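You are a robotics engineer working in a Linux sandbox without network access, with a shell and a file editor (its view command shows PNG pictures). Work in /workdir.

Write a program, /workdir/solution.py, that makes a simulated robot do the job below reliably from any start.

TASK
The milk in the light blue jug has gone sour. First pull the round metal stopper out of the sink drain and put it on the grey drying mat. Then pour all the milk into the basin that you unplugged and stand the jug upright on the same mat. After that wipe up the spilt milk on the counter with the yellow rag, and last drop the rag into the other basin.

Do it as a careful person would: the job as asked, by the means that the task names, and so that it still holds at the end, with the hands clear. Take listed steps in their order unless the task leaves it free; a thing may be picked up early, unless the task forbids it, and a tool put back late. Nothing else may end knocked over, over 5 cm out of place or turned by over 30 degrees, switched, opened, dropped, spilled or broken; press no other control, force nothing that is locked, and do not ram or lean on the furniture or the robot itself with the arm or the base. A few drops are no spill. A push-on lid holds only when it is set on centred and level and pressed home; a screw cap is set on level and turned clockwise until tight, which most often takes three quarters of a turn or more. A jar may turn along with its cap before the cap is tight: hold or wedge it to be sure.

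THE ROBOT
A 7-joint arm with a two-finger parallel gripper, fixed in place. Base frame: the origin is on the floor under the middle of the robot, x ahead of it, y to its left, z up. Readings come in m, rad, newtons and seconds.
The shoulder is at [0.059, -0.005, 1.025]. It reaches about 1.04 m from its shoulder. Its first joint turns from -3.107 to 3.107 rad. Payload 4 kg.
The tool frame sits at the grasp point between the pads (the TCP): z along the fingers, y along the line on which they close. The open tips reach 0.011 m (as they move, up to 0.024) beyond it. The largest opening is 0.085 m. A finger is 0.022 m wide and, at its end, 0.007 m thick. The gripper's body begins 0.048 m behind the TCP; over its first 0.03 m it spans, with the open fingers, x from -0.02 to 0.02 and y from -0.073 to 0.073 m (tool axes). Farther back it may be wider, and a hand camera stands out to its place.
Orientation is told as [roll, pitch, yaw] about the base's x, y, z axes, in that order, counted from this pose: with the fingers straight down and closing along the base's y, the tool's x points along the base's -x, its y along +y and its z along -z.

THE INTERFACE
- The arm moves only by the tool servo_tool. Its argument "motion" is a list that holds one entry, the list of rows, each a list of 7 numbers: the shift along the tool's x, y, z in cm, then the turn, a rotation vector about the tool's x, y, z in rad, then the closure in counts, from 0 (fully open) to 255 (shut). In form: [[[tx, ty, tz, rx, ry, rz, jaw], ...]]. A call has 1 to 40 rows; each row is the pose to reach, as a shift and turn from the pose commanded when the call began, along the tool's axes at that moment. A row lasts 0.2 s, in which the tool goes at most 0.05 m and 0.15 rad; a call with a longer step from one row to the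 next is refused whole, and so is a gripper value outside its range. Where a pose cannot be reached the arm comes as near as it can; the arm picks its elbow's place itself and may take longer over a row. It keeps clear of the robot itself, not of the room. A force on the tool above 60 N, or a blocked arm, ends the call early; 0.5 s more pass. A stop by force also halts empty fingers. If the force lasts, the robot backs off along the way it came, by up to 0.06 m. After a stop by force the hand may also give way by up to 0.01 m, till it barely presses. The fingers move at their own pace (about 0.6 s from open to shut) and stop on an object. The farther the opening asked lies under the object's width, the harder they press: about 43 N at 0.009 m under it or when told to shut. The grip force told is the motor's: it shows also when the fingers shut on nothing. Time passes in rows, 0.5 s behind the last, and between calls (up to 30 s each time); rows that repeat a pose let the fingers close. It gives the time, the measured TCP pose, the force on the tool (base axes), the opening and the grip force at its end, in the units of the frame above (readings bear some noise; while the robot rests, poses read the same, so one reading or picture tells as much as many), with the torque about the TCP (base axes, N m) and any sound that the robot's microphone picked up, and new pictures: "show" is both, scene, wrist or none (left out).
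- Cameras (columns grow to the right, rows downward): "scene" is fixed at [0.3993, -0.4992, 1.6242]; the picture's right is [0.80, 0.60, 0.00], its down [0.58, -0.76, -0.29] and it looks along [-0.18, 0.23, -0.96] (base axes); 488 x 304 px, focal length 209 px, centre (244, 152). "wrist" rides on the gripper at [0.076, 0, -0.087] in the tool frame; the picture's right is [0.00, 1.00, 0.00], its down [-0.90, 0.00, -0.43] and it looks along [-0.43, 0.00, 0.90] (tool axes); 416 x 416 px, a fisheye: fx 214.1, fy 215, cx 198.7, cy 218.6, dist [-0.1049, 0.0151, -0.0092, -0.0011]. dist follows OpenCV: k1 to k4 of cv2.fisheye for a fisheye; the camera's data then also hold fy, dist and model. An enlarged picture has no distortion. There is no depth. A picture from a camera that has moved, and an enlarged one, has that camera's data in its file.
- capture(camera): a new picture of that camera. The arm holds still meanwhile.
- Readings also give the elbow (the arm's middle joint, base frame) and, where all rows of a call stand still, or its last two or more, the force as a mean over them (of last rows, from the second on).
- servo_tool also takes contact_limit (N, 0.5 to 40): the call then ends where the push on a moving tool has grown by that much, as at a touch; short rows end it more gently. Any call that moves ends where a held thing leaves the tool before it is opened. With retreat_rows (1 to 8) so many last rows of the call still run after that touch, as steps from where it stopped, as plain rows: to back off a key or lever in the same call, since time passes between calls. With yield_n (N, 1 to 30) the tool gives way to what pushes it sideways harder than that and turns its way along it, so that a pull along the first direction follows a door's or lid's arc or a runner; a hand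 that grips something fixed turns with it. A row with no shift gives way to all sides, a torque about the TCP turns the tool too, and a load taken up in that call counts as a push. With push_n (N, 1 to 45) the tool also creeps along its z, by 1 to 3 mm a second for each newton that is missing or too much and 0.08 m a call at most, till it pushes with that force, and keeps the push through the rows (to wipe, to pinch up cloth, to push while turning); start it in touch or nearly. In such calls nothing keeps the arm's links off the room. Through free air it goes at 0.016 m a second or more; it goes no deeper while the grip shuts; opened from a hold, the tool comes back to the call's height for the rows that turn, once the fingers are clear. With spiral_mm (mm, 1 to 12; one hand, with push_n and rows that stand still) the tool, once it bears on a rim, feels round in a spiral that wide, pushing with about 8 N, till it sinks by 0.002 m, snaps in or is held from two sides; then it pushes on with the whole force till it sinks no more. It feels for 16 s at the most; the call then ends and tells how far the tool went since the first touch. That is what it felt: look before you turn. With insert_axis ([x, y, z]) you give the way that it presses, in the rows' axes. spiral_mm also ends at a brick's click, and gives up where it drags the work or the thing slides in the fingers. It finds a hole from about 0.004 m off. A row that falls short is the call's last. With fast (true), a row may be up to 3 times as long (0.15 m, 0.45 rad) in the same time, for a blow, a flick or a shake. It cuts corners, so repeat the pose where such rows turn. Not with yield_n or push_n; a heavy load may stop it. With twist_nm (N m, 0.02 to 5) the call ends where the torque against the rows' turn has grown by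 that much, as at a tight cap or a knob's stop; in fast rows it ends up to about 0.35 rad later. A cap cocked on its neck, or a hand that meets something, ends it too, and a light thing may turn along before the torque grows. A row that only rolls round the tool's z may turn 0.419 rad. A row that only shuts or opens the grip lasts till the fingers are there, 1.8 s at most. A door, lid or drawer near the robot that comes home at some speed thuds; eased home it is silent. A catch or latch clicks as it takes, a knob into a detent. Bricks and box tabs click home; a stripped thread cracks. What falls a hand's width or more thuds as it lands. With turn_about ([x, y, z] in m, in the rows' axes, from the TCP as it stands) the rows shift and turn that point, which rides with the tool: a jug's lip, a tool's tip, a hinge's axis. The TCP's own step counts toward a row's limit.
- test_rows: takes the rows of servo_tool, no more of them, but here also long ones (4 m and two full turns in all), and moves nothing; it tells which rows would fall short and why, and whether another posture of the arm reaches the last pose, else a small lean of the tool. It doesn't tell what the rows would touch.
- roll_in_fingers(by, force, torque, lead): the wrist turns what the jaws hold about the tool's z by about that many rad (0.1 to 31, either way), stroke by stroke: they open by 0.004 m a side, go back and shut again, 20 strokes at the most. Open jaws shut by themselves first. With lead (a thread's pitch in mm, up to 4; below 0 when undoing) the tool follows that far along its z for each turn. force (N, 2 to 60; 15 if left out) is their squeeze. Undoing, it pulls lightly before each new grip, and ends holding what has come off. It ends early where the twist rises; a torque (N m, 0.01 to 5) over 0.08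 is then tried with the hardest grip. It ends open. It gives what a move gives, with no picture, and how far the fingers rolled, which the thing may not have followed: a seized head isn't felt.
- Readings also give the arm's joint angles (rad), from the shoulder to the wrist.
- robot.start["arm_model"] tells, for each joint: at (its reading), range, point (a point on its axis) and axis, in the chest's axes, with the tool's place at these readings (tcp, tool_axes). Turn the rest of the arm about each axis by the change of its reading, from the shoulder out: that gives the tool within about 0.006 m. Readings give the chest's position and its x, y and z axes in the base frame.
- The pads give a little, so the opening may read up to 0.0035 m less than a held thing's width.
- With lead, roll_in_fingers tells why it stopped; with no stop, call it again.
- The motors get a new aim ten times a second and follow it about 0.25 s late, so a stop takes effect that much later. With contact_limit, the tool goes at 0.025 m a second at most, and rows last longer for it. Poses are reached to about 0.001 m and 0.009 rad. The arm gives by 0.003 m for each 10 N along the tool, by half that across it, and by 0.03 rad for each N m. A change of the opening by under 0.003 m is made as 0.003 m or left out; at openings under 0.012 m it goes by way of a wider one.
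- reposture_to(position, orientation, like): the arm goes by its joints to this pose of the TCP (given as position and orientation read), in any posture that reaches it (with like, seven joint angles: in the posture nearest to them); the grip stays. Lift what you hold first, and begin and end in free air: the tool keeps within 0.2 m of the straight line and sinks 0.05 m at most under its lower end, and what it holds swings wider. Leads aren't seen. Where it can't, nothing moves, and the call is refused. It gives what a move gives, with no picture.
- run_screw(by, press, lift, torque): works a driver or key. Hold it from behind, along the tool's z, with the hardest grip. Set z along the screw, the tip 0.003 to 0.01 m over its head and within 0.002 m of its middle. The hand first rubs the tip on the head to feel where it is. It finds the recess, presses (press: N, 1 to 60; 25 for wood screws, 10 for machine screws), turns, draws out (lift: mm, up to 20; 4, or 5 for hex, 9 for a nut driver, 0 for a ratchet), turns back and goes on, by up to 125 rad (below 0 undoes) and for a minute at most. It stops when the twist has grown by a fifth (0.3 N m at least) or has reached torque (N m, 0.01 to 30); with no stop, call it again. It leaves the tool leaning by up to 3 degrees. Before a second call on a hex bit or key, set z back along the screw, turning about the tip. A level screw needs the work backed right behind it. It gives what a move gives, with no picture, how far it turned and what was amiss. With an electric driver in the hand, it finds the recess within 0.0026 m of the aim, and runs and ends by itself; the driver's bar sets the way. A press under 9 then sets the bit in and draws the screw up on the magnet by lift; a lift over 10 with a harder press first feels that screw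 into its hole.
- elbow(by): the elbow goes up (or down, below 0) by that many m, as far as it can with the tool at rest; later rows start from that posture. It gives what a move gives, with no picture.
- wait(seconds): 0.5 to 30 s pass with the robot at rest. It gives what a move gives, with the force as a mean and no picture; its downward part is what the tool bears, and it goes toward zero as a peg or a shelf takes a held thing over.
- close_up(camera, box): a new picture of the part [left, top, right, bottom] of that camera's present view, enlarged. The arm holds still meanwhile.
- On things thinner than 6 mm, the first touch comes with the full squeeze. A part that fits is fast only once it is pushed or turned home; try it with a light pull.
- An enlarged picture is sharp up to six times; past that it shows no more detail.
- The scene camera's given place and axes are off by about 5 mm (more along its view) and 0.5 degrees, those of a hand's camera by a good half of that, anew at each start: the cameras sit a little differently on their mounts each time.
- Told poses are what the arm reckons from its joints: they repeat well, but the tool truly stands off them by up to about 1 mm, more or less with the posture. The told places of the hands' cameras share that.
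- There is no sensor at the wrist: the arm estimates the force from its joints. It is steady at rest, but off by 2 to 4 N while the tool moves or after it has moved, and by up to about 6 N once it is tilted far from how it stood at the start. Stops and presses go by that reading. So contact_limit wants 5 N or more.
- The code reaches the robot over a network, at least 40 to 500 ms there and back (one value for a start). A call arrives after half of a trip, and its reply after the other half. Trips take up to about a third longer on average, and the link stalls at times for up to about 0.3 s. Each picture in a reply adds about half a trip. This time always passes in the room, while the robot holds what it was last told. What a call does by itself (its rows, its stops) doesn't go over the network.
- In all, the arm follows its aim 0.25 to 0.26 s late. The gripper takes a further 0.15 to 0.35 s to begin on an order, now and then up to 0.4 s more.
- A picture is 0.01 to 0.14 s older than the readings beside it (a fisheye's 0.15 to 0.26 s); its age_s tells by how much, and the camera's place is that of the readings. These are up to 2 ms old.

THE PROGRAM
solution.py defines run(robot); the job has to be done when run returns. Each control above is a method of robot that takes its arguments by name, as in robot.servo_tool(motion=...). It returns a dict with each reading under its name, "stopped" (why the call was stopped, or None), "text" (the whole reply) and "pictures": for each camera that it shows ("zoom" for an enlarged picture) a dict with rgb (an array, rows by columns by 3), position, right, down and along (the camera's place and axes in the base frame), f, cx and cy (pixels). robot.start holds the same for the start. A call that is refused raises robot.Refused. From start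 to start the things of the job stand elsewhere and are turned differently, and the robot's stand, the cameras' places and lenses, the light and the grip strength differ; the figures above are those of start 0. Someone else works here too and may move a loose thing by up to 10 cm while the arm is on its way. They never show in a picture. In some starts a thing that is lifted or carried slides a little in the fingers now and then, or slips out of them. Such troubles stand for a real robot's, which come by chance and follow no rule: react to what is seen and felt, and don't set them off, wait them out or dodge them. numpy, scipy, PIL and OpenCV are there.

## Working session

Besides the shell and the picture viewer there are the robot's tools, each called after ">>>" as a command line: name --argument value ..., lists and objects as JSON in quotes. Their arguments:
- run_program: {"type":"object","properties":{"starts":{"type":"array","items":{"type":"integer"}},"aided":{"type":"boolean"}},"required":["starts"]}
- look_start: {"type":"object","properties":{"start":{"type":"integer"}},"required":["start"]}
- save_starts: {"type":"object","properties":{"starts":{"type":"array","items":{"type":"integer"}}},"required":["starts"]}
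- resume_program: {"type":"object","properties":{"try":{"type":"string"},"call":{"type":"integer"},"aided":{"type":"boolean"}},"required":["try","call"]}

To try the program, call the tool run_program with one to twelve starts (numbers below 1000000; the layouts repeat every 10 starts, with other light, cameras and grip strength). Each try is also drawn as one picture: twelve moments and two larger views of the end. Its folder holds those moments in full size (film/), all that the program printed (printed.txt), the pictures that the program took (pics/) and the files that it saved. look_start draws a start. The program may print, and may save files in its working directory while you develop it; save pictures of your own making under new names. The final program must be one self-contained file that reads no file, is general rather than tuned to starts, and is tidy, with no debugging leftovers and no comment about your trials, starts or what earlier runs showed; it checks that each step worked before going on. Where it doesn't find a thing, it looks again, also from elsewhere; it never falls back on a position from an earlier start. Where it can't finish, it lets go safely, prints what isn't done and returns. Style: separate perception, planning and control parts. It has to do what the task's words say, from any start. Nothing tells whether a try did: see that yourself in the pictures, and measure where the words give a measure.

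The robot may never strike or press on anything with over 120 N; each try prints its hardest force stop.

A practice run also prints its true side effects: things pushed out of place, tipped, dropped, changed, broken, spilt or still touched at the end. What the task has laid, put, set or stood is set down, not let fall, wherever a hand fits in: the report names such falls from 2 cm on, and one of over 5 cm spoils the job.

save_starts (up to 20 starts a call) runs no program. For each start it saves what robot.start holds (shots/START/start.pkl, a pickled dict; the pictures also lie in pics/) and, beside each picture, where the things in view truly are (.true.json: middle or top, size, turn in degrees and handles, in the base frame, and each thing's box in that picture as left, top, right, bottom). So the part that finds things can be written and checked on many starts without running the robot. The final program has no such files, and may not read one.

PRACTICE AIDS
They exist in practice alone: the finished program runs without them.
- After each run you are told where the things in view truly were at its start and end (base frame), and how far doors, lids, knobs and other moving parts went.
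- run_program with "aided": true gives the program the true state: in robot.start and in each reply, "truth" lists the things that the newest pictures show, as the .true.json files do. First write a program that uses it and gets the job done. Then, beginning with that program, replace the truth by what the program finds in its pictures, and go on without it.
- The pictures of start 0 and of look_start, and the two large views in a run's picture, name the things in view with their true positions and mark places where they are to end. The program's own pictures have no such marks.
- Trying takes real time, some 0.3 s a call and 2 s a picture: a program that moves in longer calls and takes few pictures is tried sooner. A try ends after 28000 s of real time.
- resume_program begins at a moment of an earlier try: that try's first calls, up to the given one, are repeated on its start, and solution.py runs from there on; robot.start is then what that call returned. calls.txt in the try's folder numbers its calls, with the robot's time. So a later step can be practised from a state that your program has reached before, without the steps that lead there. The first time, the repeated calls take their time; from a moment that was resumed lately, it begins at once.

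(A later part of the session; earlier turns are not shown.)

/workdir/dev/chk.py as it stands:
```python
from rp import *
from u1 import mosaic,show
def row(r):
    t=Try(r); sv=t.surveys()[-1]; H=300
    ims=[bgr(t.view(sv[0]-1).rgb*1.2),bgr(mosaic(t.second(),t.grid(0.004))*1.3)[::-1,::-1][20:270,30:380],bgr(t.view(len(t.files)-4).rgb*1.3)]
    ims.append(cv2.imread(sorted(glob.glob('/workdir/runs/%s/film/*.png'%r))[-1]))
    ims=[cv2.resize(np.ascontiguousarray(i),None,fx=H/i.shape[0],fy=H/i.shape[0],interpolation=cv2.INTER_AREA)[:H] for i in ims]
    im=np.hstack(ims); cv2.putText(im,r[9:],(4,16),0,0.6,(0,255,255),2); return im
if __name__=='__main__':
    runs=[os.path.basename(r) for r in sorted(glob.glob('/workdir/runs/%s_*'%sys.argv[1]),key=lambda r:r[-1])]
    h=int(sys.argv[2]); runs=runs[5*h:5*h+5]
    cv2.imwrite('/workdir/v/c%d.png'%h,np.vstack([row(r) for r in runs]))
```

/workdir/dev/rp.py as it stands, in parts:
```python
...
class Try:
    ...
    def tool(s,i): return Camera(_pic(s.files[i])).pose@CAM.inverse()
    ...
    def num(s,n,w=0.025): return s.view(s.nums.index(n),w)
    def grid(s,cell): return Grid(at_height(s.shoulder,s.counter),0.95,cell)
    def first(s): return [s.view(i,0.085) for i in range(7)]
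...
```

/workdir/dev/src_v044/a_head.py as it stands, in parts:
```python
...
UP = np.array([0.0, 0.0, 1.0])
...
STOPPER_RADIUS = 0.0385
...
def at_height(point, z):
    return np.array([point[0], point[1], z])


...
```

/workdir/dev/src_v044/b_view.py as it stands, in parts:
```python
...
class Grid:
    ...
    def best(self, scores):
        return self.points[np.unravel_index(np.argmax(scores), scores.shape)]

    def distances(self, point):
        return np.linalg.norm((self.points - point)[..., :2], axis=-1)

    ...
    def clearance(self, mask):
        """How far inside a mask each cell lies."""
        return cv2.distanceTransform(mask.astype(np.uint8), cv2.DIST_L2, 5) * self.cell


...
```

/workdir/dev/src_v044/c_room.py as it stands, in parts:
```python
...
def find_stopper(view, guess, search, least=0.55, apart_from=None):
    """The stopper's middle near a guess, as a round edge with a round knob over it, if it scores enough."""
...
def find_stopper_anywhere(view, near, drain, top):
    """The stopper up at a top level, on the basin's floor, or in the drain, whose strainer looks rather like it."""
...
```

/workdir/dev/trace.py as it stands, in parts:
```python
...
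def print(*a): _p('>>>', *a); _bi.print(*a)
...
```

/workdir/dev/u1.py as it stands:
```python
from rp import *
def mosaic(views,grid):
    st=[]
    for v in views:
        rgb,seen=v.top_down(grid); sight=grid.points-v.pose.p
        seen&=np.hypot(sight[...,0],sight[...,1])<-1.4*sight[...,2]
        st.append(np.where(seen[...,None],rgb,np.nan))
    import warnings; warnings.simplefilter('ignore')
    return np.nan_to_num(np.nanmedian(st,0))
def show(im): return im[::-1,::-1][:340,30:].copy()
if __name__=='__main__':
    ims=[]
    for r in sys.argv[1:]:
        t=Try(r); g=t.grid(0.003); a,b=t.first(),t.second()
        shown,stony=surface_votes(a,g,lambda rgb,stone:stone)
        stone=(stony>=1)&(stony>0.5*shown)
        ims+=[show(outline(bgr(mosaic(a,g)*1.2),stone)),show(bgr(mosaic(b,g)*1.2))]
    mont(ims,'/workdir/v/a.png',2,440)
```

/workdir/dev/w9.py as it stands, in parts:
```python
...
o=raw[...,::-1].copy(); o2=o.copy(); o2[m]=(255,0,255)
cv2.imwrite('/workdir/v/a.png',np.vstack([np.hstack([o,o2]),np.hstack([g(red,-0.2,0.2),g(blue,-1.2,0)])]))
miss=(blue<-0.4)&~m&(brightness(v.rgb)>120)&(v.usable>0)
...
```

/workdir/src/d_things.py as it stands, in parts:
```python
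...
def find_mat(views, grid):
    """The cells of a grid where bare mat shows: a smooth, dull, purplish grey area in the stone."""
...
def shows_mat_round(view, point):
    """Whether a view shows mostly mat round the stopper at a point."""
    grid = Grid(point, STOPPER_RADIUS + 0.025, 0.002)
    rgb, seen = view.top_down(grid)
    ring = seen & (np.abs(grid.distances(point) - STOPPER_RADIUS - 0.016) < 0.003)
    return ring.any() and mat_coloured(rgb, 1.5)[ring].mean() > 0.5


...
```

>>> run_program --starts '[731900,642811,553722,464633,375544,286455,197366,808277,919188,720099]'

```text
start 731900: the program ran to its end; ended at 396 s after 207 calls; force stops 0; side effects: none; picture: runs/051_start731900/film.png
truly, at the start (base frame, m): sink stopper middle [0.38, -0.493, 0.742], turned -45.0 degrees; drying mat middle [0.763, -0.093, 0.917], turned -46.0 degrees; milk jug middle [0.502, 0.153, 0.975], turned 9.0 degrees; washing-up sink middle [0.38, -0.493, 0.811], turned -45.0 degrees; yellow rag middle [0.175, -0.566, 0.915], its own corners [[0.098, -0.528, 0.884], [0.207, -0.639, 0.881], [0.253, -0.602, 0.896], [0.144, -0.49, 0.894]], 47% lying open; disposer sink middle [0.1, -0.772, 0.824], turned -45.0 degrees
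truly, at the end (base frame, m): sink stopper middle [0.534, -0.088, 0.935], turned -14.0 degrees; drying mat middle [0.763, -0.093, 0.917], turned -46.0 degrees; milk jug middle [0.626, -0.199, 0.979], turned -143.0 degrees; washing-up sink middle [0.38, -0.493, 0.811], turned -45.0 degrees; yellow rag middle [0.086, -0.656, 0.759], its own corners [[0.063, -0.714, 0.748], [0.147, -0.639, 0.75], [0.107, -0.605, 0.748], [0.053, -0.634, 0.748]], 45% lying open; disposer sink middle [0.1, -0.772, 0.824], turned -45.0 degrees; loofah scrubber middle [0.259, -0.646, 0.938]
truly, parts that move: faucet lever turns from 0 (shut) to 28 (open) degrees: -0 at the start, -0 to -0 on the way, -0 at the end; faucet spout turns from -45 (shut) to 45 (open) degrees: 33 at the start, 33 to 33 on the way, 33 at the end; range front right burner dial turns from 0 (shut) to 240 (open) degrees: 0 at the start, 0 to 0 on the way, 0 at the end; range back right burner dial turns from 0 (shut) to 240 (open) degrees: 0 at the start, 0 to 0 on the way, 0 at the end; disposer plate turns from 0 (shut) to 360 (open) degrees: 0 at the start, 0 to 0 on the way, 0 at the end; narrow drawer slides from 0 (shut) to 420 (open) mm: 0 at the start, 0 to 0 on the way, 0 at the end; faucet mixer turns from -40 (shut) to 40 (open) degrees: 30 at the start, 30 to 30 on the way, 30 at the end
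All steps are done.

start 642811: the program ran to its end; ended at 426 s after 205 calls; force stops 0; side effects: none; picture: runs/051_start642811/film.png
truly, at the start (base frame, m): sink stopper middle [0.617, 0.12, 0.742], turned 0.0 degrees; drying mat middle [0.646, 0.615, 0.917], turned -1.0 degrees; milk jug middle [0.239, 0.554, 0.975], turned 0.0 degrees; washing-up sink middle [0.617, 0.12, 0.811], turned 0.0 degrees; yellow rag middle [0.524, -0.076, 0.915], its own corners [[0.443, -0.104, 0.884], [0.598, -0.106, 0.881], [0.604, -0.047, 0.896], [0.448, -0.044, 0.894]], 47% lying open; disposer sink middle [0.617, -0.275, 0.824], turned 0.0 degrees
truly, at the end (base frame, m): sink stopper middle [0.547, 0.497, 0.935], turned 36.0 degrees; drying mat middle [0.646, 0.615, 0.917], turned -1.0 degrees; milk jug middle [0.68, 0.442, 0.979], turned -90.0 degrees; washing-up sink middle [0.617, 0.12, 0.811], turned 0.0 degrees; yellow rag middle [0.536, -0.191, 0.759], its own corners [[0.567, -0.227, 0.748], [0.561, -0.131, 0.752], [0.486, -0.166, 0.748], [0.497, -0.222, 0.748]], 43% lying open; disposer sink middle [0.617, -0.275, 0.824], turned 0.0 degrees; loofah scrubber middle [0.64, -0.074, 0.938]; faucet lever middle [0.833, -0.075, 1.063], turned to -0.0 degrees (shut 0.0, open 28.0); faucet spout middle [0.824, -0.085, 1.008], turned to 33.0 degrees (shut -45.0, open 45.0)
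truly, parts that move: faucet lever turns from 0 (shut) to 28 (open) degrees: -0 at the start, -0 to -0 on the way, -0 at the end; faucet spout turns from -45 (shut) to 45 (open) degrees: 33 at the start, 33 to 33 on the way, 33 at the end; faucet mixer turns from -40 (shut) to 40 (open) degrees: 30 at the start, 30 to 30 on the way, 30 at the end; disposer plate turns from 0 (shut) to 360 (open) degrees: 0 at the start, 0 to 0 on the way, 0 at the end; narrow drawer slides from 0 (shut) to 420 (open) mm: 0 at the start, 0 to 0 on the way, 0 at the end
Setback: stopped in row 17: the held thing left the tool; the commanded pose is now the measured one
Setback: the fingers missed the stopper's knob
All steps are done.

start 553722: the program ran to its end; ended at 358 s after 194 calls; force stops 0; side effects: none; picture: runs/051_start553722/film.png
truly, at the start (base frame, m): sink stopper middle [0.451, -0.493, 0.742], turned -45.0 degrees; drying mat middle [0.867, -0.059, 0.917], turned -46.0 degrees; milk jug middle [0.549, 0.107, 0.975], turned -52.0 degrees; washing-up sink middle [0.451, -0.493, 0.811], turned -45.0 degrees; yellow rag middle [0.246, -0.566, 0.915], its own corners [[0.169, -0.528, 0.884], [0.278, -0.639, 0.881], [0.324, -0.602, 0.896], [0.215, -0.49, 0.894]], 47% lying open; disposer sink middle [0.171, -0.772, 0.824], turned -45.0 degrees; loofah scrubber middle [0.33, -0.646, 0.938]
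truly, at the end (base frame, m): sink stopper middle [0.639, -0.053, 0.935], turned -19.0 degrees; drying mat middle [0.867, -0.059, 0.917], turned -46.0 degrees; milk jug middle [0.731, -0.158, 0.979], turned -139.0 degrees; washing-up sink middle [0.451, -0.493, 0.811], turned -45.0 degrees; yellow rag middle [0.169, -0.657, 0.759], its own corners [[0.134, -0.693, 0.748], [0.24, -0.641, 0.748], [0.188, -0.604, 0.748], [0.126, -0.632, 0.748]], 49% lying open; disposer sink middle [0.171, -0.772, 0.824], turned -45.0 degrees; loofah scrubber middle [0.33, -0.646, 0.938]
truly, parts that move: range front right burner dial turns from 0 (shut) to 240 (open) degrees: 0 at the start, 0 to 0 on the way, 0 at the end; faucet spout turns from -45 (shut) to 45 (open) degrees: 33 at the start, 33 to 33 on the way, 33 at the end; faucet lever turns from 0 (shut) to 28 (open) degrees: -0 at the start, -0 to -0 on the way, -0 at the end; faucet mixer turns from -40 (shut) to 40 (open) degrees: 30 at the start, 30 to 30 on the way, 30 at the end; disposer plate turns from 0 (shut) to 360 (open) degrees: 0 at the start, 0 to 0 on the way, 0 at the end; narrow drawer slides from 0 (shut) to 420 (open) mm: 0 at the start, 0 to 0 on the way, 0 at the end
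All steps are done.

start 464633: the program ran to its end; ended at 389 s after 192 calls; force stops 0; side effects: none; picture: runs/051_start464633/film.png
truly, at the start (base frame, m): sink stopper middle [0.717, 0.02, 0.742], turned 0.0 degrees; drying mat middle [0.705, 0.581, 0.917], turned -1.0 degrees; milk jug middle [0.312, 0.562, 0.975], turned 1.0 degrees; washing-up sink middle [0.717, 0.02, 0.811], turned 0.0 degrees; yellow rag middle [0.624, -0.176, 0.915], its own corners [[0.543, -0.204, 0.884], [0.698, -0.206, 0.881], [0.704, -0.147, 0.896], [0.548, -0.144, 0.894]], 47% lying open; disposer sink middle [0.717, -0.375, 0.824], turned 0.0 degrees
truly, at the end (base frame, m): sink stopper middle [0.535, 0.422, 0.935], turned 19.0 degrees; drying mat middle [0.705, 0.581, 0.917], turned -1.0 degrees; milk jug middle [0.68, 0.413, 0.979], turned -90.0 degrees; washing-up sink middle [0.717, 0.02, 0.811], turned 0.0 degrees; yellow rag middle [0.633, -0.299, 0.757], its own corners [[0.644, -0.346, 0.75], [0.692, -0.248, 0.748], [0.586, -0.276, 0.749], [0.592, -0.327, 0.749]], 49% lying open; disposer sink middle [0.717, -0.375, 0.824], turned 0.0 degrees; loofah scrubber middle [0.74, -0.174, 0.938]
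truly, parts that move: faucet spout turns from -45 (shut) to 45 (open) degrees: 33 at the start, 33 to 33 on the way, 33 at the end; faucet lever turns from 0 (shut) to 28 (open) degrees: -0 at the start, -0 to -0 on the way, -0 at the end; faucet mixer turns from -40 (shut) to 40 (open) degrees: 30 at the start, 30 to 30 on the way, 30 at the end; disposer plate turns from 0 (shut) to 360 (open) degrees: 0 at the start, 0 to 0 on the way, 0 at the end; narrow drawer slides from 0 (shut) to 420 (open) mm: 0 at the start, 0 to 0 on the way, 0 at the end
All steps are done.

start 375544: the program ran to its end; ended at 373 s after 194 calls; force stops 0; side effects: none; picture: runs/051_start375544/film.png
truly, at the start (base frame, m): sink stopper middle [0.45, -0.422, 0.742], turned -45.0 degrees; drying mat middle [0.858, -0.129, 0.917], turned -46.0 degrees; milk jug middle [0.52, 0.197, 0.975], turned 170.0 degrees; washing-up sink middle [0.45, -0.422, 0.811], turned -45.0 degrees; yellow rag middle [0.246, -0.495, 0.915], its own corners [[0.169, -0.457, 0.884], [0.278, -0.569, 0.881], [0.323, -0.531, 0.896], [0.215, -0.419, 0.894]], 47% lying open; disposer sink middle [0.171, -0.701, 0.824], turned -45.0 degrees
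truly, at the end (base frame, m): sink stopper middle [0.631, -0.127, 0.935], turned -23.0 degrees; drying mat middle [0.858, -0.129, 0.917], turned -46.0 degrees; milk jug middle [0.732, -0.241, 0.979], turned -143.0 degrees; washing-up sink middle [0.45, -0.422, 0.811], turned -45.0 degrees; yellow rag middle [0.172, -0.589, 0.758], its own corners [[0.146, -0.639, 0.749], [0.254, -0.6, 0.748], [0.165, -0.558, 0.748], [0.12, -0.589, 0.75]], 47% lying open; disposer sink middle [0.171, -0.701, 0.824], turned -45.0 degrees; loofah scrubber middle [0.33, -0.576, 0.938]
truly, parts that move: faucet lever turns from 0 (shut) to 28 (open) degrees: -0 at the start, -0 to -0 on the way, -0 at the end; faucet spout turns from -45 (shut) to 45 (open) degrees: 33 at the start, 33 to 33 on the way, 33 at the end; faucet mixer turns from -40 (shut) to 40 (open) degrees: 30 at the start, 30 to 30 on the way, 30 at the end; disposer plate turns from 0 (shut) to 360 (open) degrees: 0 at the start, 0 to 0 on the way, 0 at the end; narrow drawer slides from 0 (shut) to 420 (open) mm: 0 at the start, 0 to 0 on the way, 0 at the end
All steps are done.

start 286455: the program ran to its end; ended at 446 s after 191 calls; force stops 0; side effects: none; picture: runs/051_start286455/film.png
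truly, at the start (base frame, m): sink stopper middle [0.617, 0.22, 0.742], turned 0.0 degrees; drying mat middle [0.699, 0.715, 0.917], turned -1.0 degrees; milk jug middle [0.224, 0.686, 0.975], turned -141.0 degrees; washing-up sink middle [0.617, 0.22, 0.811], turned 0.0 degrees; yellow rag middle [0.524, 0.024, 0.915], its own corners [[0.443, -0.004, 0.884], [0.598, -0.006, 0.881], [0.604, 0.053, 0.896], [0.448, 0.056, 0.894]], 47% lying open; disposer sink middle [0.617, -0.175, 0.824], turned 0.0 degrees
truly, at the end (base frame, m): sink stopper middle [0.533, 0.554, 0.935], turned -2.0 degrees; drying mat middle [0.699, 0.715, 0.917], turned -1.0 degrees; milk jug middle [0.679, 0.547, 0.979], turned -86.0 degrees; washing-up sink middle [0.617, 0.22, 0.811], turned 0.0 degrees; yellow rag middle [0.527, -0.092, 0.757], its own corners [[0.481, -0.064, 0.752], [0.498, -0.132, 0.748], [0.584, -0.14, 0.748], [0.582, -0.054, 0.748]], 45% lying open; disposer sink middle [0.617, -0.175, 0.824], turned 0.0 degrees; loofah scrubber middle [0.64, 0.026, 0.938]; faucet lever middle [0.833, 0.025, 1.063], turned to -0.0 degrees (shut 0.0, open 28.0); faucet spout middle [0.824, 0.015, 1.008], turned to 33.0 degrees (shut -45.0, open 45.0)
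truly, parts that move: faucet lever turns from 0 (shut) to 28 (open) degrees: -0 at the start, -0 to -0 on the way, -0 at the end; faucet spout turns from -45 (shut) to 45 (open) degrees: 33 at the start, 33 to 33 on the way, 33 at the end; faucet mixer turns from -40 (shut) to 40 (open) degrees: 30 at the start, 30 to 30 on the way, 30 at the end; hand soap pump slides from 0 (shut) to 13 (open) mm: -0 at the start, -0 to -0 on the way, -0 at the end; disposer plate turns from 0 (shut) to 360 (open) degrees: 0 at the start, 0 to 0 on the way, 0 at the end; narrow drawer slides from 0 (shut) to 420 (open) mm: 0 at the start, 0 to 0 on the way, 0 at the end
All steps are done.

start 197366: the program ran to its end; ended at 427 s after 210 calls; force stops 0; side effects: none; picture: runs/051_start197366/film.png
truly, at the start (base frame, m): sink stopper middle [0.38, -0.422, 0.742], turned -45.0 degrees; drying mat middle [0.762, -0.104, 0.917], turned -46.0 degrees; milk jug middle [0.405, 0.192, 0.975], turned 47.0 degrees; washing-up sink middle [0.38, -0.422, 0.811], turned -45.0 degrees; yellow rag middle [0.176, -0.495, 0.915], its own corners [[0.098, -0.457, 0.884], [0.207, -0.569, 0.881], [0.253, -0.531, 0.896], [0.145, -0.419, 0.894]], 47% lying open; disposer sink middle [0.101, -0.701, 0.824], turned -45.0 degrees
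truly, at the end (base frame, m): sink stopper middle [0.53, -0.093, 0.935], turned -16.0 degrees; drying mat middle [0.762, -0.104, 0.917], turned -46.0 degrees; milk jug middle [0.623, -0.214, 0.979], turned -147.0 degrees; washing-up sink middle [0.38, -0.422, 0.811], turned -45.0 degrees; yellow rag middle [0.091, -0.58, 0.758], its own corners [[0.091, -0.651, 0.75], [0.156, -0.596, 0.749], [0.106, -0.529, 0.748], [0.047, -0.579, 0.748]], 47% lying open; disposer sink middle [0.101, -0.701, 0.824], turned -45.0 degrees; loofah scrubber middle [0.259, -0.576, 0.938]; faucet lever middle [0.395, -0.712, 1.063], turned to -0.0 degrees (shut 0.0, open 28.0)
truly, parts that move: range front right burner dial turns from 0 (shut) to 240 (open) degrees: 0 at the start, 0 to 0 on the way, 0 at the end; faucet lever turns from 0 (shut) to 28 (open) degrees: -0 at the start, -0 to -0 on the way, -0 at the end; faucet spout turns from -45 (shut) to 45 (open) degrees: 33 at the start, 33 to 33 on the way, 33 at the end; faucet mixer turns from -40 (shut) to 40 (open) degrees: 30 at the start, 30 to 30 on the way, 30 at the end; disposer plate turns from 0 (shut) to 360 (open) degrees: 0 at the start, 0 to 0 on the way, 0 at the end; narrow drawer slides from 0 (shut) to 420 (open) mm: 0 at the start, 0 to 0 on the way, 0 at the end
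All steps are done.

start 808277: the program ran to its end; ended at 367 s after 194 calls; force stops 0; side effects: none; picture: runs/051_start808277/film.png
truly, at the start (base frame, m): sink stopper middle [0.617, -0.08, 0.742], turned 0.0 degrees; drying mat middle [0.605, 0.498, 0.917], turned -1.0 degrees; milk jug middle [0.225, 0.475, 0.975], turned -71.0 degrees; washing-up sink middle [0.617, -0.08, 0.811], turned 0.0 degrees; yellow rag middle [0.524, -0.276, 0.915], its own corners [[0.443, -0.304, 0.884], [0.598, -0.306, 0.881], [0.604, -0.247, 0.896], [0.448, -0.244, 0.894]], 47% lying open; disposer sink middle [0.617, -0.475, 0.824], turned 0.0 degrees; glass candle middle [0.16, 0.68, 0.993], turned 0.0 degrees
truly, at the end (base frame, m): sink stopper middle [0.432, 0.339, 0.935], turned 29.0 degrees; drying mat middle [0.605, 0.498, 0.917], turned -1.0 degrees; milk jug middle [0.574, 0.331, 0.979], turned -101.0 degrees; washing-up sink middle [0.617, -0.08, 0.811], turned 0.0 degrees; yellow rag middle [0.537, -0.397, 0.76], its own corners [[0.542, -0.443, 0.749], [0.574, -0.331, 0.749], [0.509, -0.368, 0.747], [0.495, -0.412, 0.749]], 46% lying open; disposer sink middle [0.617, -0.475, 0.824], turned 0.0 degrees; loofah scrubber middle [0.64, -0.274, 0.938]
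truly, parts that move: range front right burner dial turns from 0 (shut) to 240 (open) degrees: 0 at the start, 0 to 0 on the way, 0 at the end; faucet lever turns from 0 (shut) to 28 (open) degrees: -0 at the start, -0 to -0 on the way, -0 at the end; faucet spout turns from -45 (shut) to 45 (open) degrees: 33 at the start, 33 to 33 on the way, 33 at the end; faucet mixer turns from -40 (shut) to 40 (open) degrees: 30 at the start, 30 to 30 on the way, 30 at the end; disposer plate turns from 0 (shut) to 360 (open) degrees: 0 at the start, 0 to 0 on the way, 0 at the end; narrow drawer slides from 0 (shut) to 420 (open) mm: 0 at the start, 0 to 0 on the way, 0 at the end
All steps are done.

start 919188: the program ran to its end; ended at 439 s after 209 calls; force stops 0; side effects: none; picture: runs/051_start919188/film.png
truly, at the start (base frame, m): sink stopper middle [0.617, 0.12, 0.742], turned 0.0 degrees; drying mat middle [0.605, 0.663, 0.917], turned -1.0 degrees; milk jug middle [0.276, 0.624, 0.975], turned 112.0 degrees; washing-up sink middle [0.617, 0.12, 0.811], turned 0.0 degrees; yellow rag middle [0.524, -0.076, 0.915], its own corners [[0.443, -0.104, 0.884], [0.598, -0.106, 0.881], [0.604, -0.047, 0.896], [0.448, -0.044, 0.894]], 47% lying open; disposer sink middle [0.617, -0.275, 0.824], turned 0.0 degrees
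truly, at the end (base frame, m): sink stopper middle [0.45, 0.498, 0.935], turned 7.0 degrees; drying mat middle [0.605, 0.663, 0.917], turned -1.0 degrees; milk jug middle [0.669, 0.487, 0.979], turned -105.0 degrees; washing-up sink middle [0.617, 0.12, 0.811], turned 0.0 degrees; yellow rag middle [0.531, -0.194, 0.761], its own corners [[0.58, -0.259, 0.749], [0.557, -0.142, 0.749], [0.495, -0.162, 0.748], [0.487, -0.219, 0.75]], 43% lying open; disposer sink middle [0.617, -0.275, 0.824], turned 0.0 degrees; loofah scrubber middle [0.64, -0.074, 0.938]; faucet lever middle [0.833, -0.075, 1.063], turned to -0.0 degrees (shut 0.0, open 28.0); faucet spout middle [0.824, -0.085, 1.008], turned to 33.0 degrees (shut -45.0, open 45.0)
truly, parts that move: faucet lever turns from 0 (shut) to 28 (open) degrees: -0 at the start, -0 to -0 on the way, -0 at the end; faucet spout turns from -45 (shut) to 45 (open) degrees: 33 at the start, 33 to 33 on the way, 33 at the end; faucet mixer turns from -40 (shut) to 40 (open) degrees: 30 at the start, 30 to 30 on the way, 30 at the end; narrow drawer slides from 0 (shut) to 420 (open) mm: 0 at the start, 0 to 0 on the way, 0 at the end; disposer plate turns from 0 (shut) to 360 (open) degrees: 0 at the start, 0 to 0 on the way, 0 at the end; hand soap pump slides from 0 (shut) to 13 (open) mm: -0 at the start, -0 to -0 on the way, -0 at the end
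All steps are done.

start 720099: the program ran to its end; ended at 490 s after 207 calls; force stops 0; side effects: none; picture: runs/051_start720099/film.png
truly, at the start (base frame, m): sink stopper middle [0.567, -0.13, 0.742], turned 0.0 degrees; drying mat middle [0.555, 0.436, 0.917], turned -1.0 degrees; milk jug middle [0.215, 0.422, 0.975], turned 90.0 degrees; washing-up sink middle [0.567, -0.13, 0.811], turned 0.0 degrees; yellow rag middle [0.474, -0.326, 0.915], its own corners [[0.393, -0.354, 0.884], [0.548, -0.356, 0.881], [0.554, -0.297, 0.896], [0.398, -0.294, 0.894]], 47% lying open; disposer sink middle [0.567, -0.525, 0.824], turned 0.0 degrees
truly, at the end (base frame, m): sink stopper middle [0.453, 0.273, 0.935], turned 34.0 degrees; drying mat middle [0.555, 0.436, 0.917], turned -1.0 degrees; milk jug middle [0.61, 0.265, 0.979], turned -98.0 degrees; washing-up sink middle [0.567, -0.13, 0.811], turned 0.0 degrees; yellow rag middle [0.471, -0.451, 0.759], its own corners [[0.508, -0.495, 0.748], [0.504, -0.4, 0.751], [0.442, -0.401, 0.748], [0.431, -0.47, 0.748]], 43% lying open; disposer sink middle [0.567, -0.525, 0.824], turned 0.0 degrees; loofah scrubber middle [0.59, -0.324, 0.938]; faucet lever middle [0.783, -0.325, 1.063], turned to -0.0 degrees (shut 0.0, open 28.0)
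truly, parts that move: range front right burner dial turns from 0 (shut) to 240 (open) degrees: 0 at the start, 0 to 0 on the way, 0 at the end; faucet lever turns from 0 (shut) to 28 (open) degrees: -0 at the start, -0 to -0 on the way, -0 at the end; faucet spout turns from -45 (shut) to 45 (open) degrees: 33 at the start, 33 to 33 on the way, 33 at the end; faucet mixer turns from -40 (shut) to 40 (open) degrees: 30 at the start, 30 to 30 on the way, 30 at the end; disposer plate turns from 0 (shut) to 360 (open) degrees: 0 at the start, 0 to 0 on the way, 0 at the end; narrow drawer slides from 0 (shut) to 420 (open) mm: 0 at the start, 0 to 0 on the way, 0 at the end; hand soap pump slides from 0 (shut) to 13 (open) mm: -0 at the start, -0 to -0 on the way, -0 at the end
All steps are done.
```

```bash
cd /workdir/dev; (python chk.py 051 0 & python chk.py 051 1; wait); cat ../runs/051_start642811/printed.txt; sed -n 38,82p ../runs/051_start642811/calls.txt | cut -c1-220; ls ../runs/051_start642811/pics | grep png | tr '\n' ' '
```

```text
Setback: stopped in row 17: the held thing left the tool; the commanded pose is now the measured one
Setback: the fingers missed the stopper's knob
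All steps are done.
38 81.6 s servo_tool
39 82.8 s wait
40 83.1 s capture
41 84.5 s servo_tool
42 87.1 s servo_tool
43 88.1 s servo_tool
44 89.9 s servo_tool
45 91.9 s servo_tool
46 96.0 s servo_tool
47 97.4 s servo_tool
48 99.5 s servo_tool
49 101.7 s servo_tool
50 103.0 s wait
51 103.3 s capture
52 105.6 s servo_tool
53 106.8 s wait
54 107.1 s capture
55 108.5 s servo_tool
56 111.8 s servo_tool
57 112.8 s servo_tool
58 114.3 s servo_tool
59 116.2 s servo_tool
60 117.8 s servo_tool
61 120.1 s servo_tool
62 121.8 s servo_tool
63 123.1 s wait
64 123.4 s capture
65 126.8 s servo_tool
66 128.6 s servo_tool
67 129.8 s wait
68 130.1 s capture
69 135.5 s servo_tool
70 136.7 s wait
71 136.9 s capture
72 138.1 s servo_tool
73 140.6 s servo_tool
74 142.0 s servo_tool
75 149.9 s servo_tool
76 151.9 s servo_tool
77 153.5 s servo_tool
78 155.7 s servo_tool
79 157.0 s wait
80 157.2 s capture
81 162.5 s servo_tool
82 163.7 s wait
000_scene.png 000_wrist.png 007_wrist.png 010_wrist.png 014_wrist.png 018_wrist.png 021_wrist.png 025_wrist.png 028_wrist.png 036_wrist.png 041_wrist.png 047_wrist.png 051_wrist.png 065_wrist.png 068_wrist.png 081_wrist.png 086_wrist.png 090_wrist.png 100_wrist.png 104_wrist.png 107_wrist.png 115_wrist.png 125_wrist.png 128_wrist.png 138_wrist.png 144_wrist.png 147_wrist.png 150_wrist.png 154_wrist.png 157_wrist.png 160_wrist.png 163_wrist.png 167_wrist.png 170_wrist.png 173_wrist.png 178_wrist.png 181_wrist.png 187_wrist.png 190_wrist.png 193_wrist.png 204_wrist.png 212_wrist.png 219_wrist.png 225_wrist.png 229_wrist.png 237_wrist.png 241_wrist.png 
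```

View /workdir/v/c0.png

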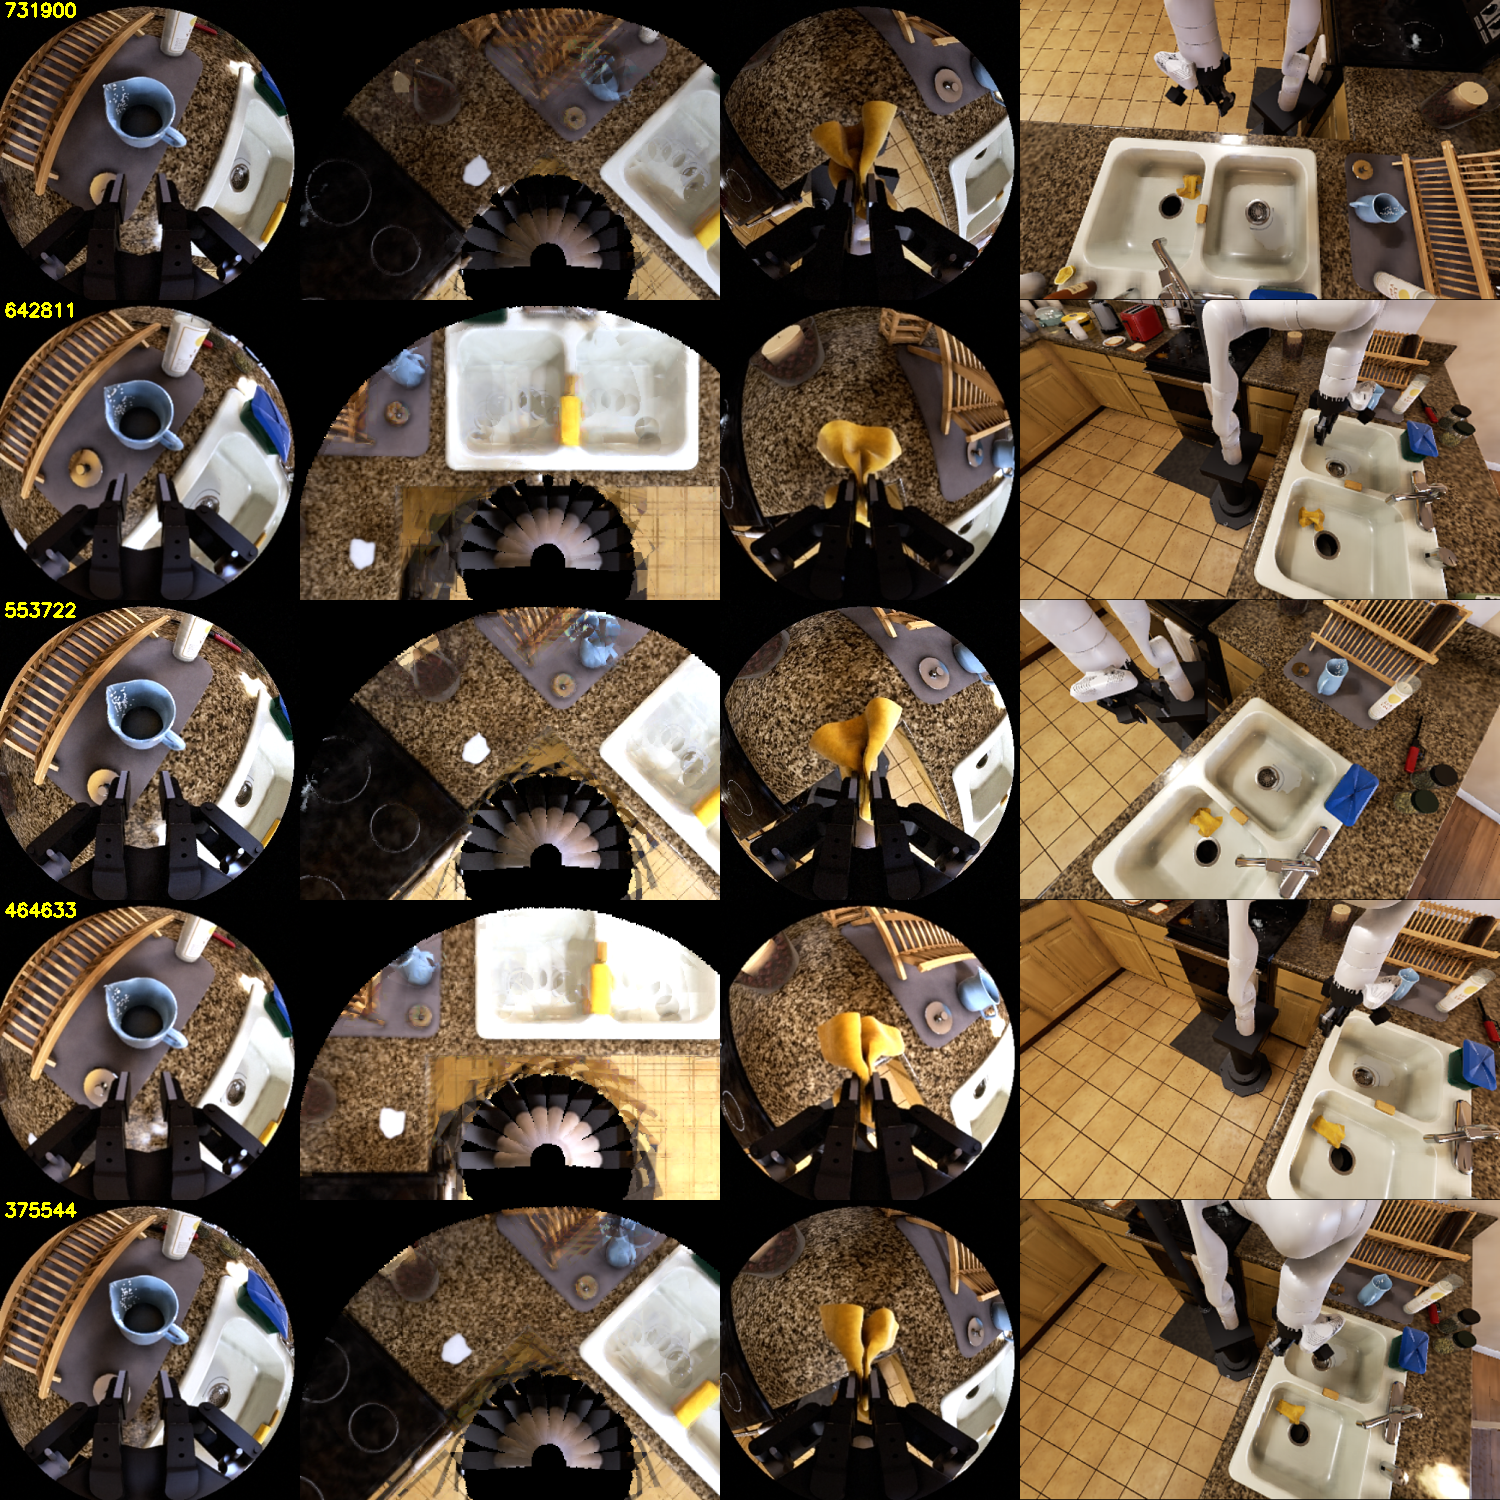

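View /workdir/v/c1.png

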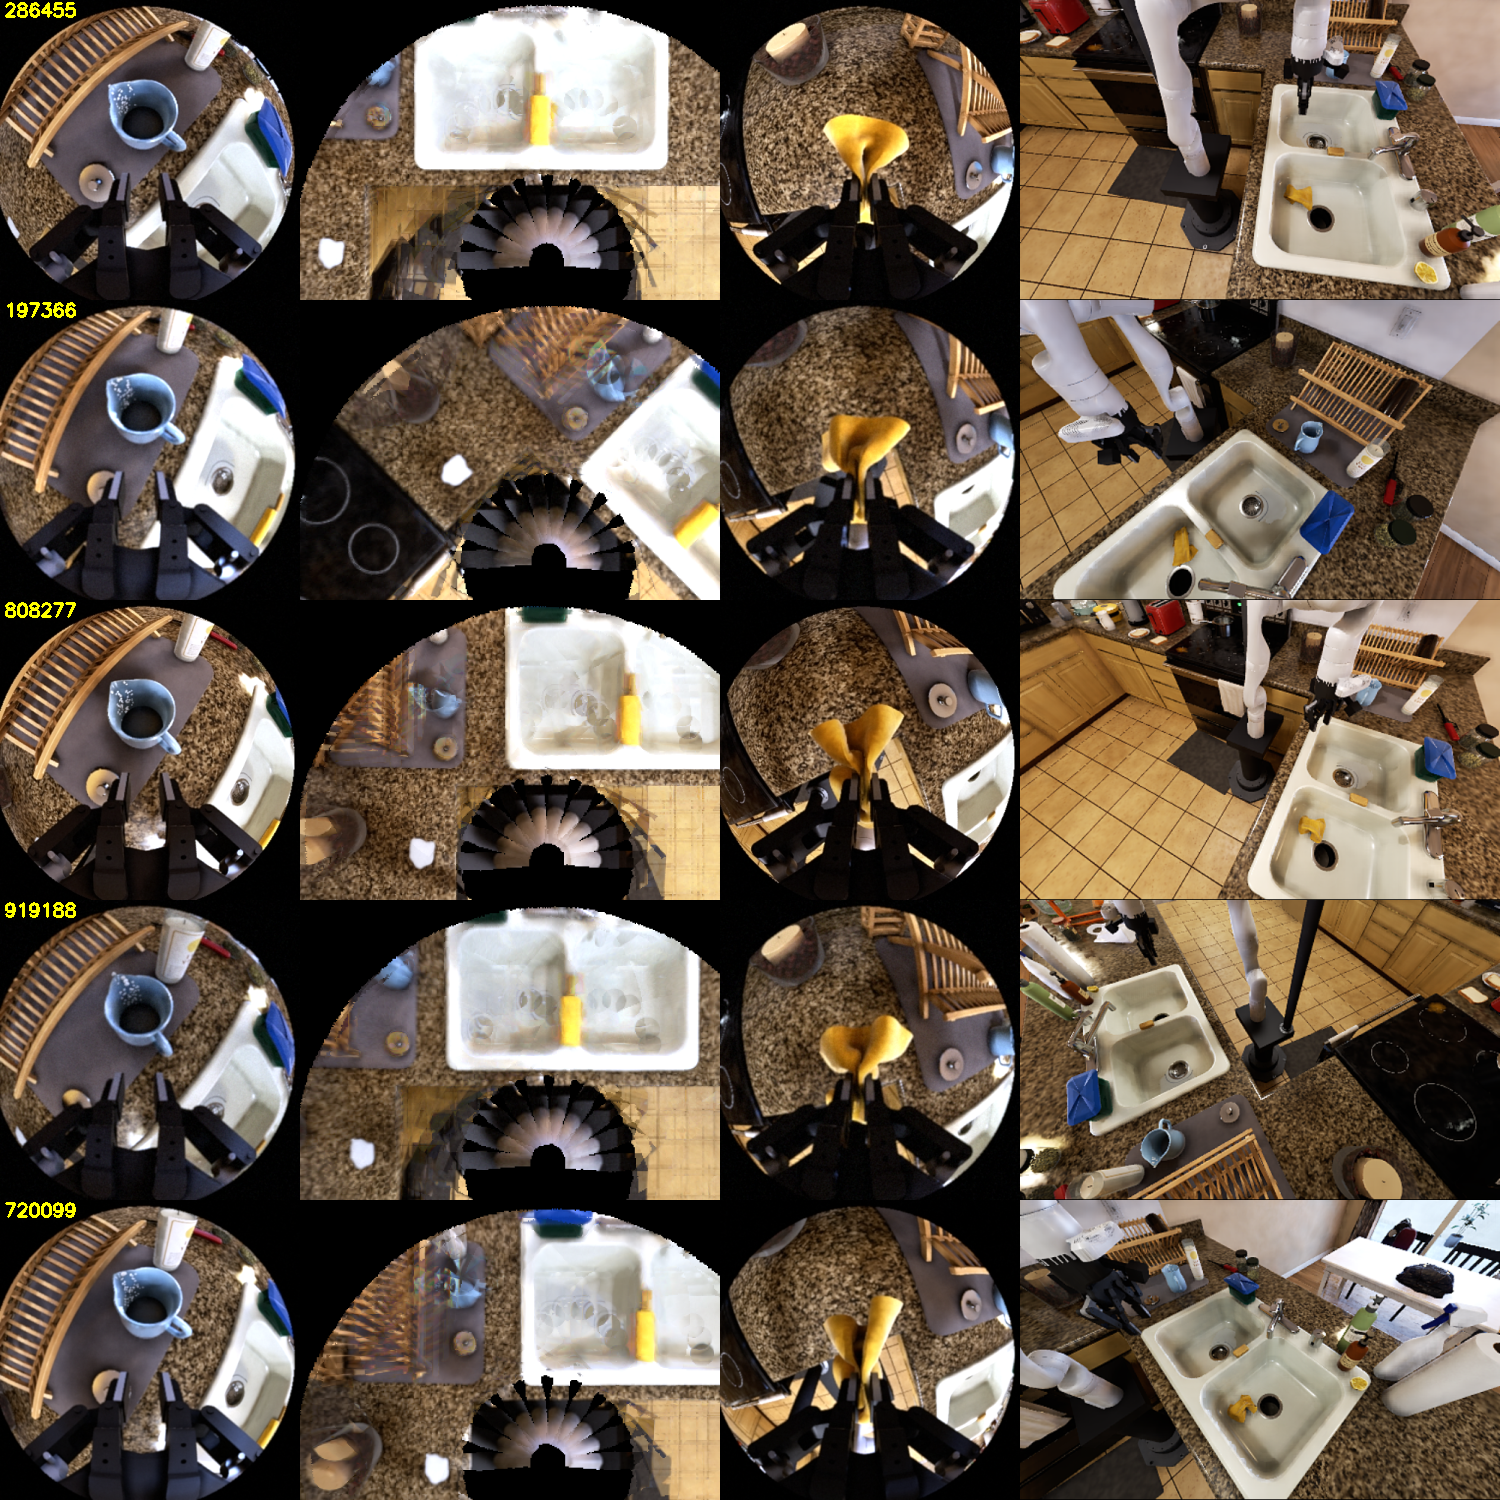

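```bash
cd /workdir/dev; python - <<'E'
from rp import *
t=Try('051_start642811')
print(t.counter,t.drain)
ims=[]
for n in (47,51,65,68,81,86):
    i=t.nums.index(n); print(n,t.tool(i).p)
    o=cv2.imread(t.files[i]); o=cv2.resize(o,None,fx=1.25,fy=1.25); cv2.putText(o,str(n),(4,20),0,0.7,(0,255,255),2); ims.append(o)
cv2.imwrite('/workdir/v/a.png',np.vstack([np.hstack(ims[:3]),np.hstack(ims[3:])]))
views=t.first(); g=t.grid(0.004); mat=find_mat(views,g)
cl=g.clearance(mat); cost=g.distances(t.shoulder)+g.distances(t.drain)+20*np.maximum(0.06-cl,0); spot=g.best(np.where(cl>0,-cost,-np.inf)); spot=spot+0.02*UP; print('spot',spot)
for n in (65,81):
    v=t.num(n,0.047); f=find_stopper_anywhere(v,spot,t.drain,spot[2]); print(n,f, mat[g.distances(f)<STOPPER_RADIUS+0.006].mean(), shows_mat_round(v,at_height(f,t.counter)))
v=t.num(68,0.047); f=find_stopper_anywhere(t.num(65,0.047),spot,t.drain,spot[2]); print(find_stopper(v,f,0.03,least=0.45))
E
ls ../runs/051_start642811 ../runs/051_start642811/film; tail -30 /workdir/log.txt | cut -c1-300
```

```text
0.9144174350093077 [0.617 0.12  0.739]
47 [0.516 0.097 0.974]
51 [0.607 0.118 0.852]
65 [0.399 0.376 1.092]
68 [0.503 0.425 1.047]
81 [0.425 0.35  1.092]
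86 [0.201 0.464 1.112]
spot [0.479 0.459 0.934]
65 [0.508 0.429 0.934] 0.927461139896373 True
81 [0.546 0.495 0.934] 1.0 True
[0.508 0.429 0.934]
../runs/051_start642811:
calls.txt
film
film.png
pics
printed.txt
solution.py

../runs/051_start642811/film:
00_0s.png
01_19s.png
02_47s.png
03_74s.png
04_102s.png
05_122s.png
06_162s.png
07_200s.png
08_254s.png
09_308s.png
10_380s.png
11_426s.png
```

View /workdir/v/a.png

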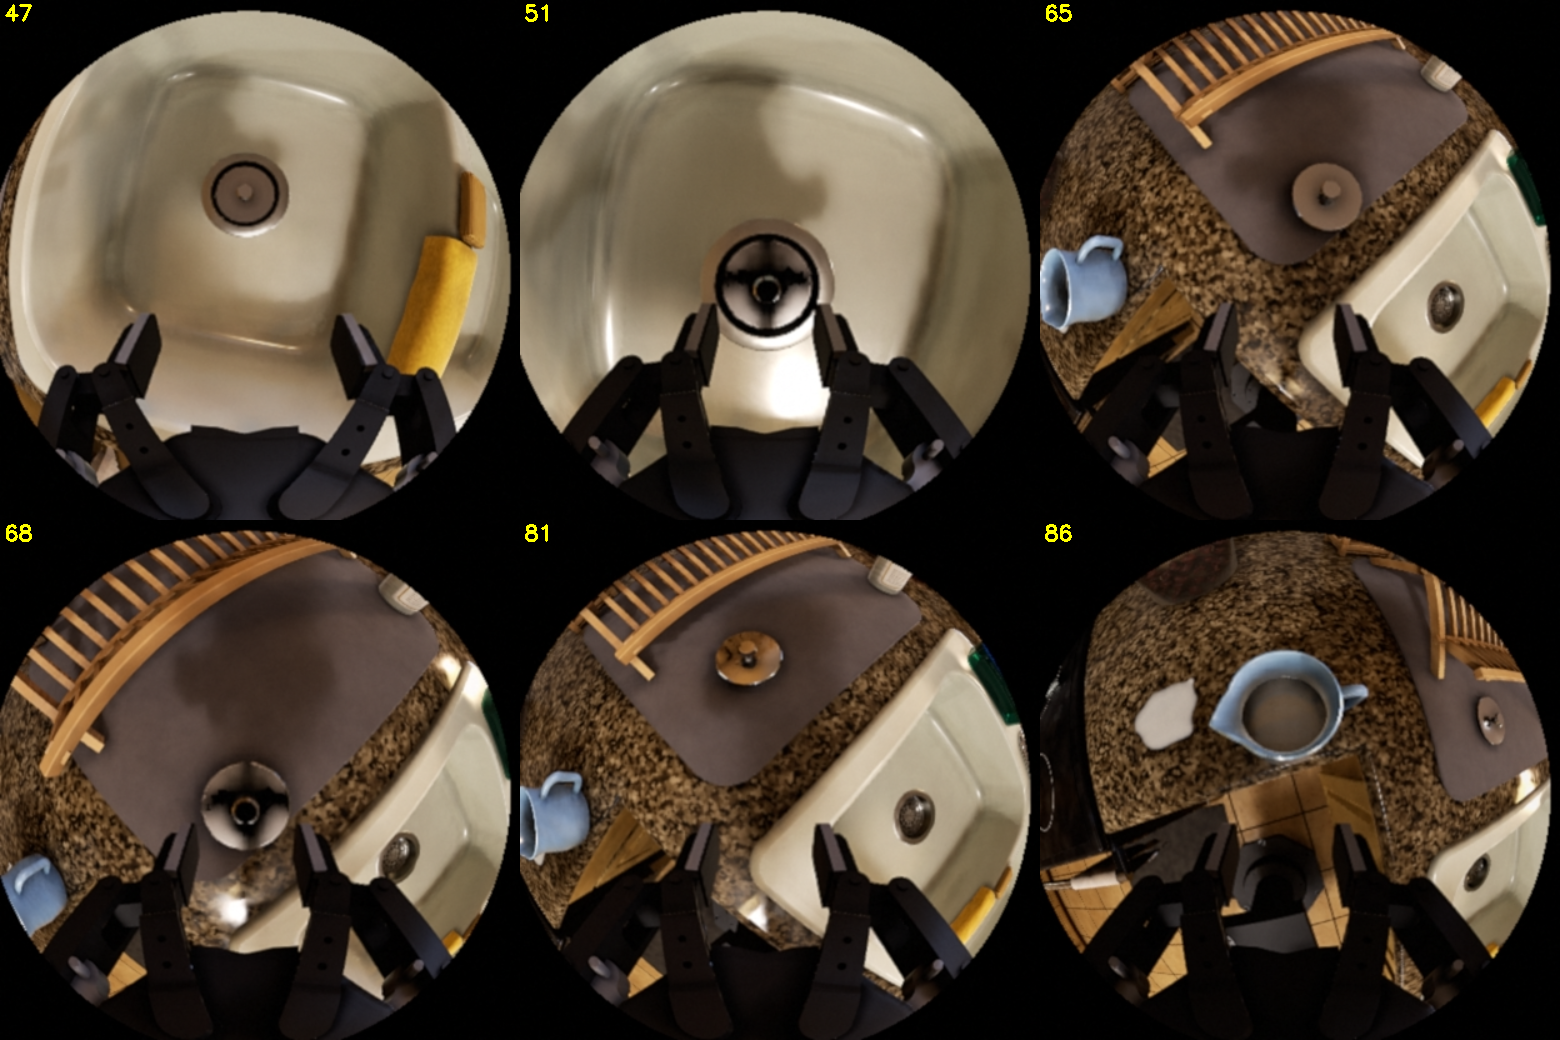

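```bash
cd /workdir; cp solution.py dev/solution_v051.py; cat > solution.py <<'E'
def run(robot):
    print('tool', robot.start['position'], robot.start['width'], robot.start['force'], robot.start.get('stopped'))
    print(robot.start['text'][:600])
    r = robot.capture(camera='wrist')
    for t in r.get('truth', []):
        if 'stopper' in str(t)[:200]:
            print(t)
E
```

```text
(no output)
```

>>> resume_program --try "051_start642811" --call 55 --aided true

```text
start 642811: the program ran to its end; ended at 109 s after 1 calls; force stops 0; side effects: none; picture: runs/052_start642811/film.png
truly, at the start (base frame, m): sink stopper middle [0.617, 0.12, 0.742], turned 0.0 degrees; drying mat middle [0.646, 0.615, 0.917], turned -1.0 degrees; milk jug middle [0.239, 0.554, 0.975], turned 0.0 degrees; washing-up sink middle [0.617, 0.12, 0.811], turned 0.0 degrees; yellow rag middle [0.524, -0.076, 0.915], its own corners [[0.443, -0.104, 0.884], [0.598, -0.106, 0.881], [0.604, -0.047, 0.896], [0.448, -0.044, 0.894]], 47% lying open; disposer sink middle [0.617, -0.275, 0.824], turned 0.0 degrees
truly, at the end (base frame, m): sink stopper middle [0.547, 0.497, 0.935], turned 36.0 degrees; drying mat middle [0.646, 0.615, 0.917], turned -1.0 degrees; milk jug middle [0.239, 0.554, 0.975], turned 0.0 degrees; washing-up sink middle [0.617, 0.12, 0.811], turned 0.0 degrees; yellow rag middle [0.524, -0.076, 0.915], its own corners [[0.443, -0.104, 0.884], [0.598, -0.106, 0.881], [0.604, -0.047, 0.896], [0.448, -0.044, 0.894]], 47% lying open; disposer sink middle [0.617, -0.275, 0.824], turned 0.0 degrees; bamboo dish rack middle [0.659, 0.687, 1.046], turned -1.0 degrees; tall candle middle [0.848, 0.478, 1.021], turned -30.0 degrees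; sponge caddy middle [0.877, 0.21, 0.967], turned 0.0 degrees; blue scrub pad middle [0.878, 0.208, 1.013]
truly, parts that move: faucet lever turns from 0 (shut) to 28 (open) degrees: -0 at the start, -0 to -0 on the way, -0 at the end; faucet spout turns from -45 (shut) to 45 (open) degrees: 33 at the start, 33 to 33 on the way, 33 at the end; faucet mixer turns from -40 (shut) to 40 (open) degrees: 30 at the start, 30 to 30 on the way, 30 at the end; first sink cabinet door turns from 0 (shut) to 90 (open) degrees: 0 at the start, 0 to 0 on the way, 0 at the end; disposer plate turns from 0 (shut) to 360 (open) degrees: 0 at the start, 0 to 0 on the way, 0 at the end
tool [0.5047, 0.4271, 0.9885] 0.0484 [0.7, -1.0, 0.5] None
clock: 108.5
position: [0.5047, 0.4271, 0.9885]
orientation: [-0.003, 0.312, -2.382]
force: [0.7, -1.0, 0.5]
wrist_torque: [0.17, 0.17, -0.05]
width: 0.0484
grasp_force: 0.2
joint angles: [0.653, 0.569, -0.187, 1.326, 0.131, 0.944, -0.094]
elbow: [0.243, 0.1332, 1.3799]
joints allow a turn about the tool's z of: [3.665, -3.665]
chest position: [0.0002, 0.0002, 1.0249]
chest axes: [[1.0, 0.0, 0.0], [0.0, 1.0, 0.0], [0.0, 0.0, 1.0]]
{'name': 'sink stopper', 'centre': [0.547, 0.497, 0.935], 'size': [0.078, 0.078, 0.033], 'yaw': 36.0, 'tilt': 0, 'foot_top_z': [0.919, 0.952], 'handles': [[0.547, 0.497, 0.945]]}
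```

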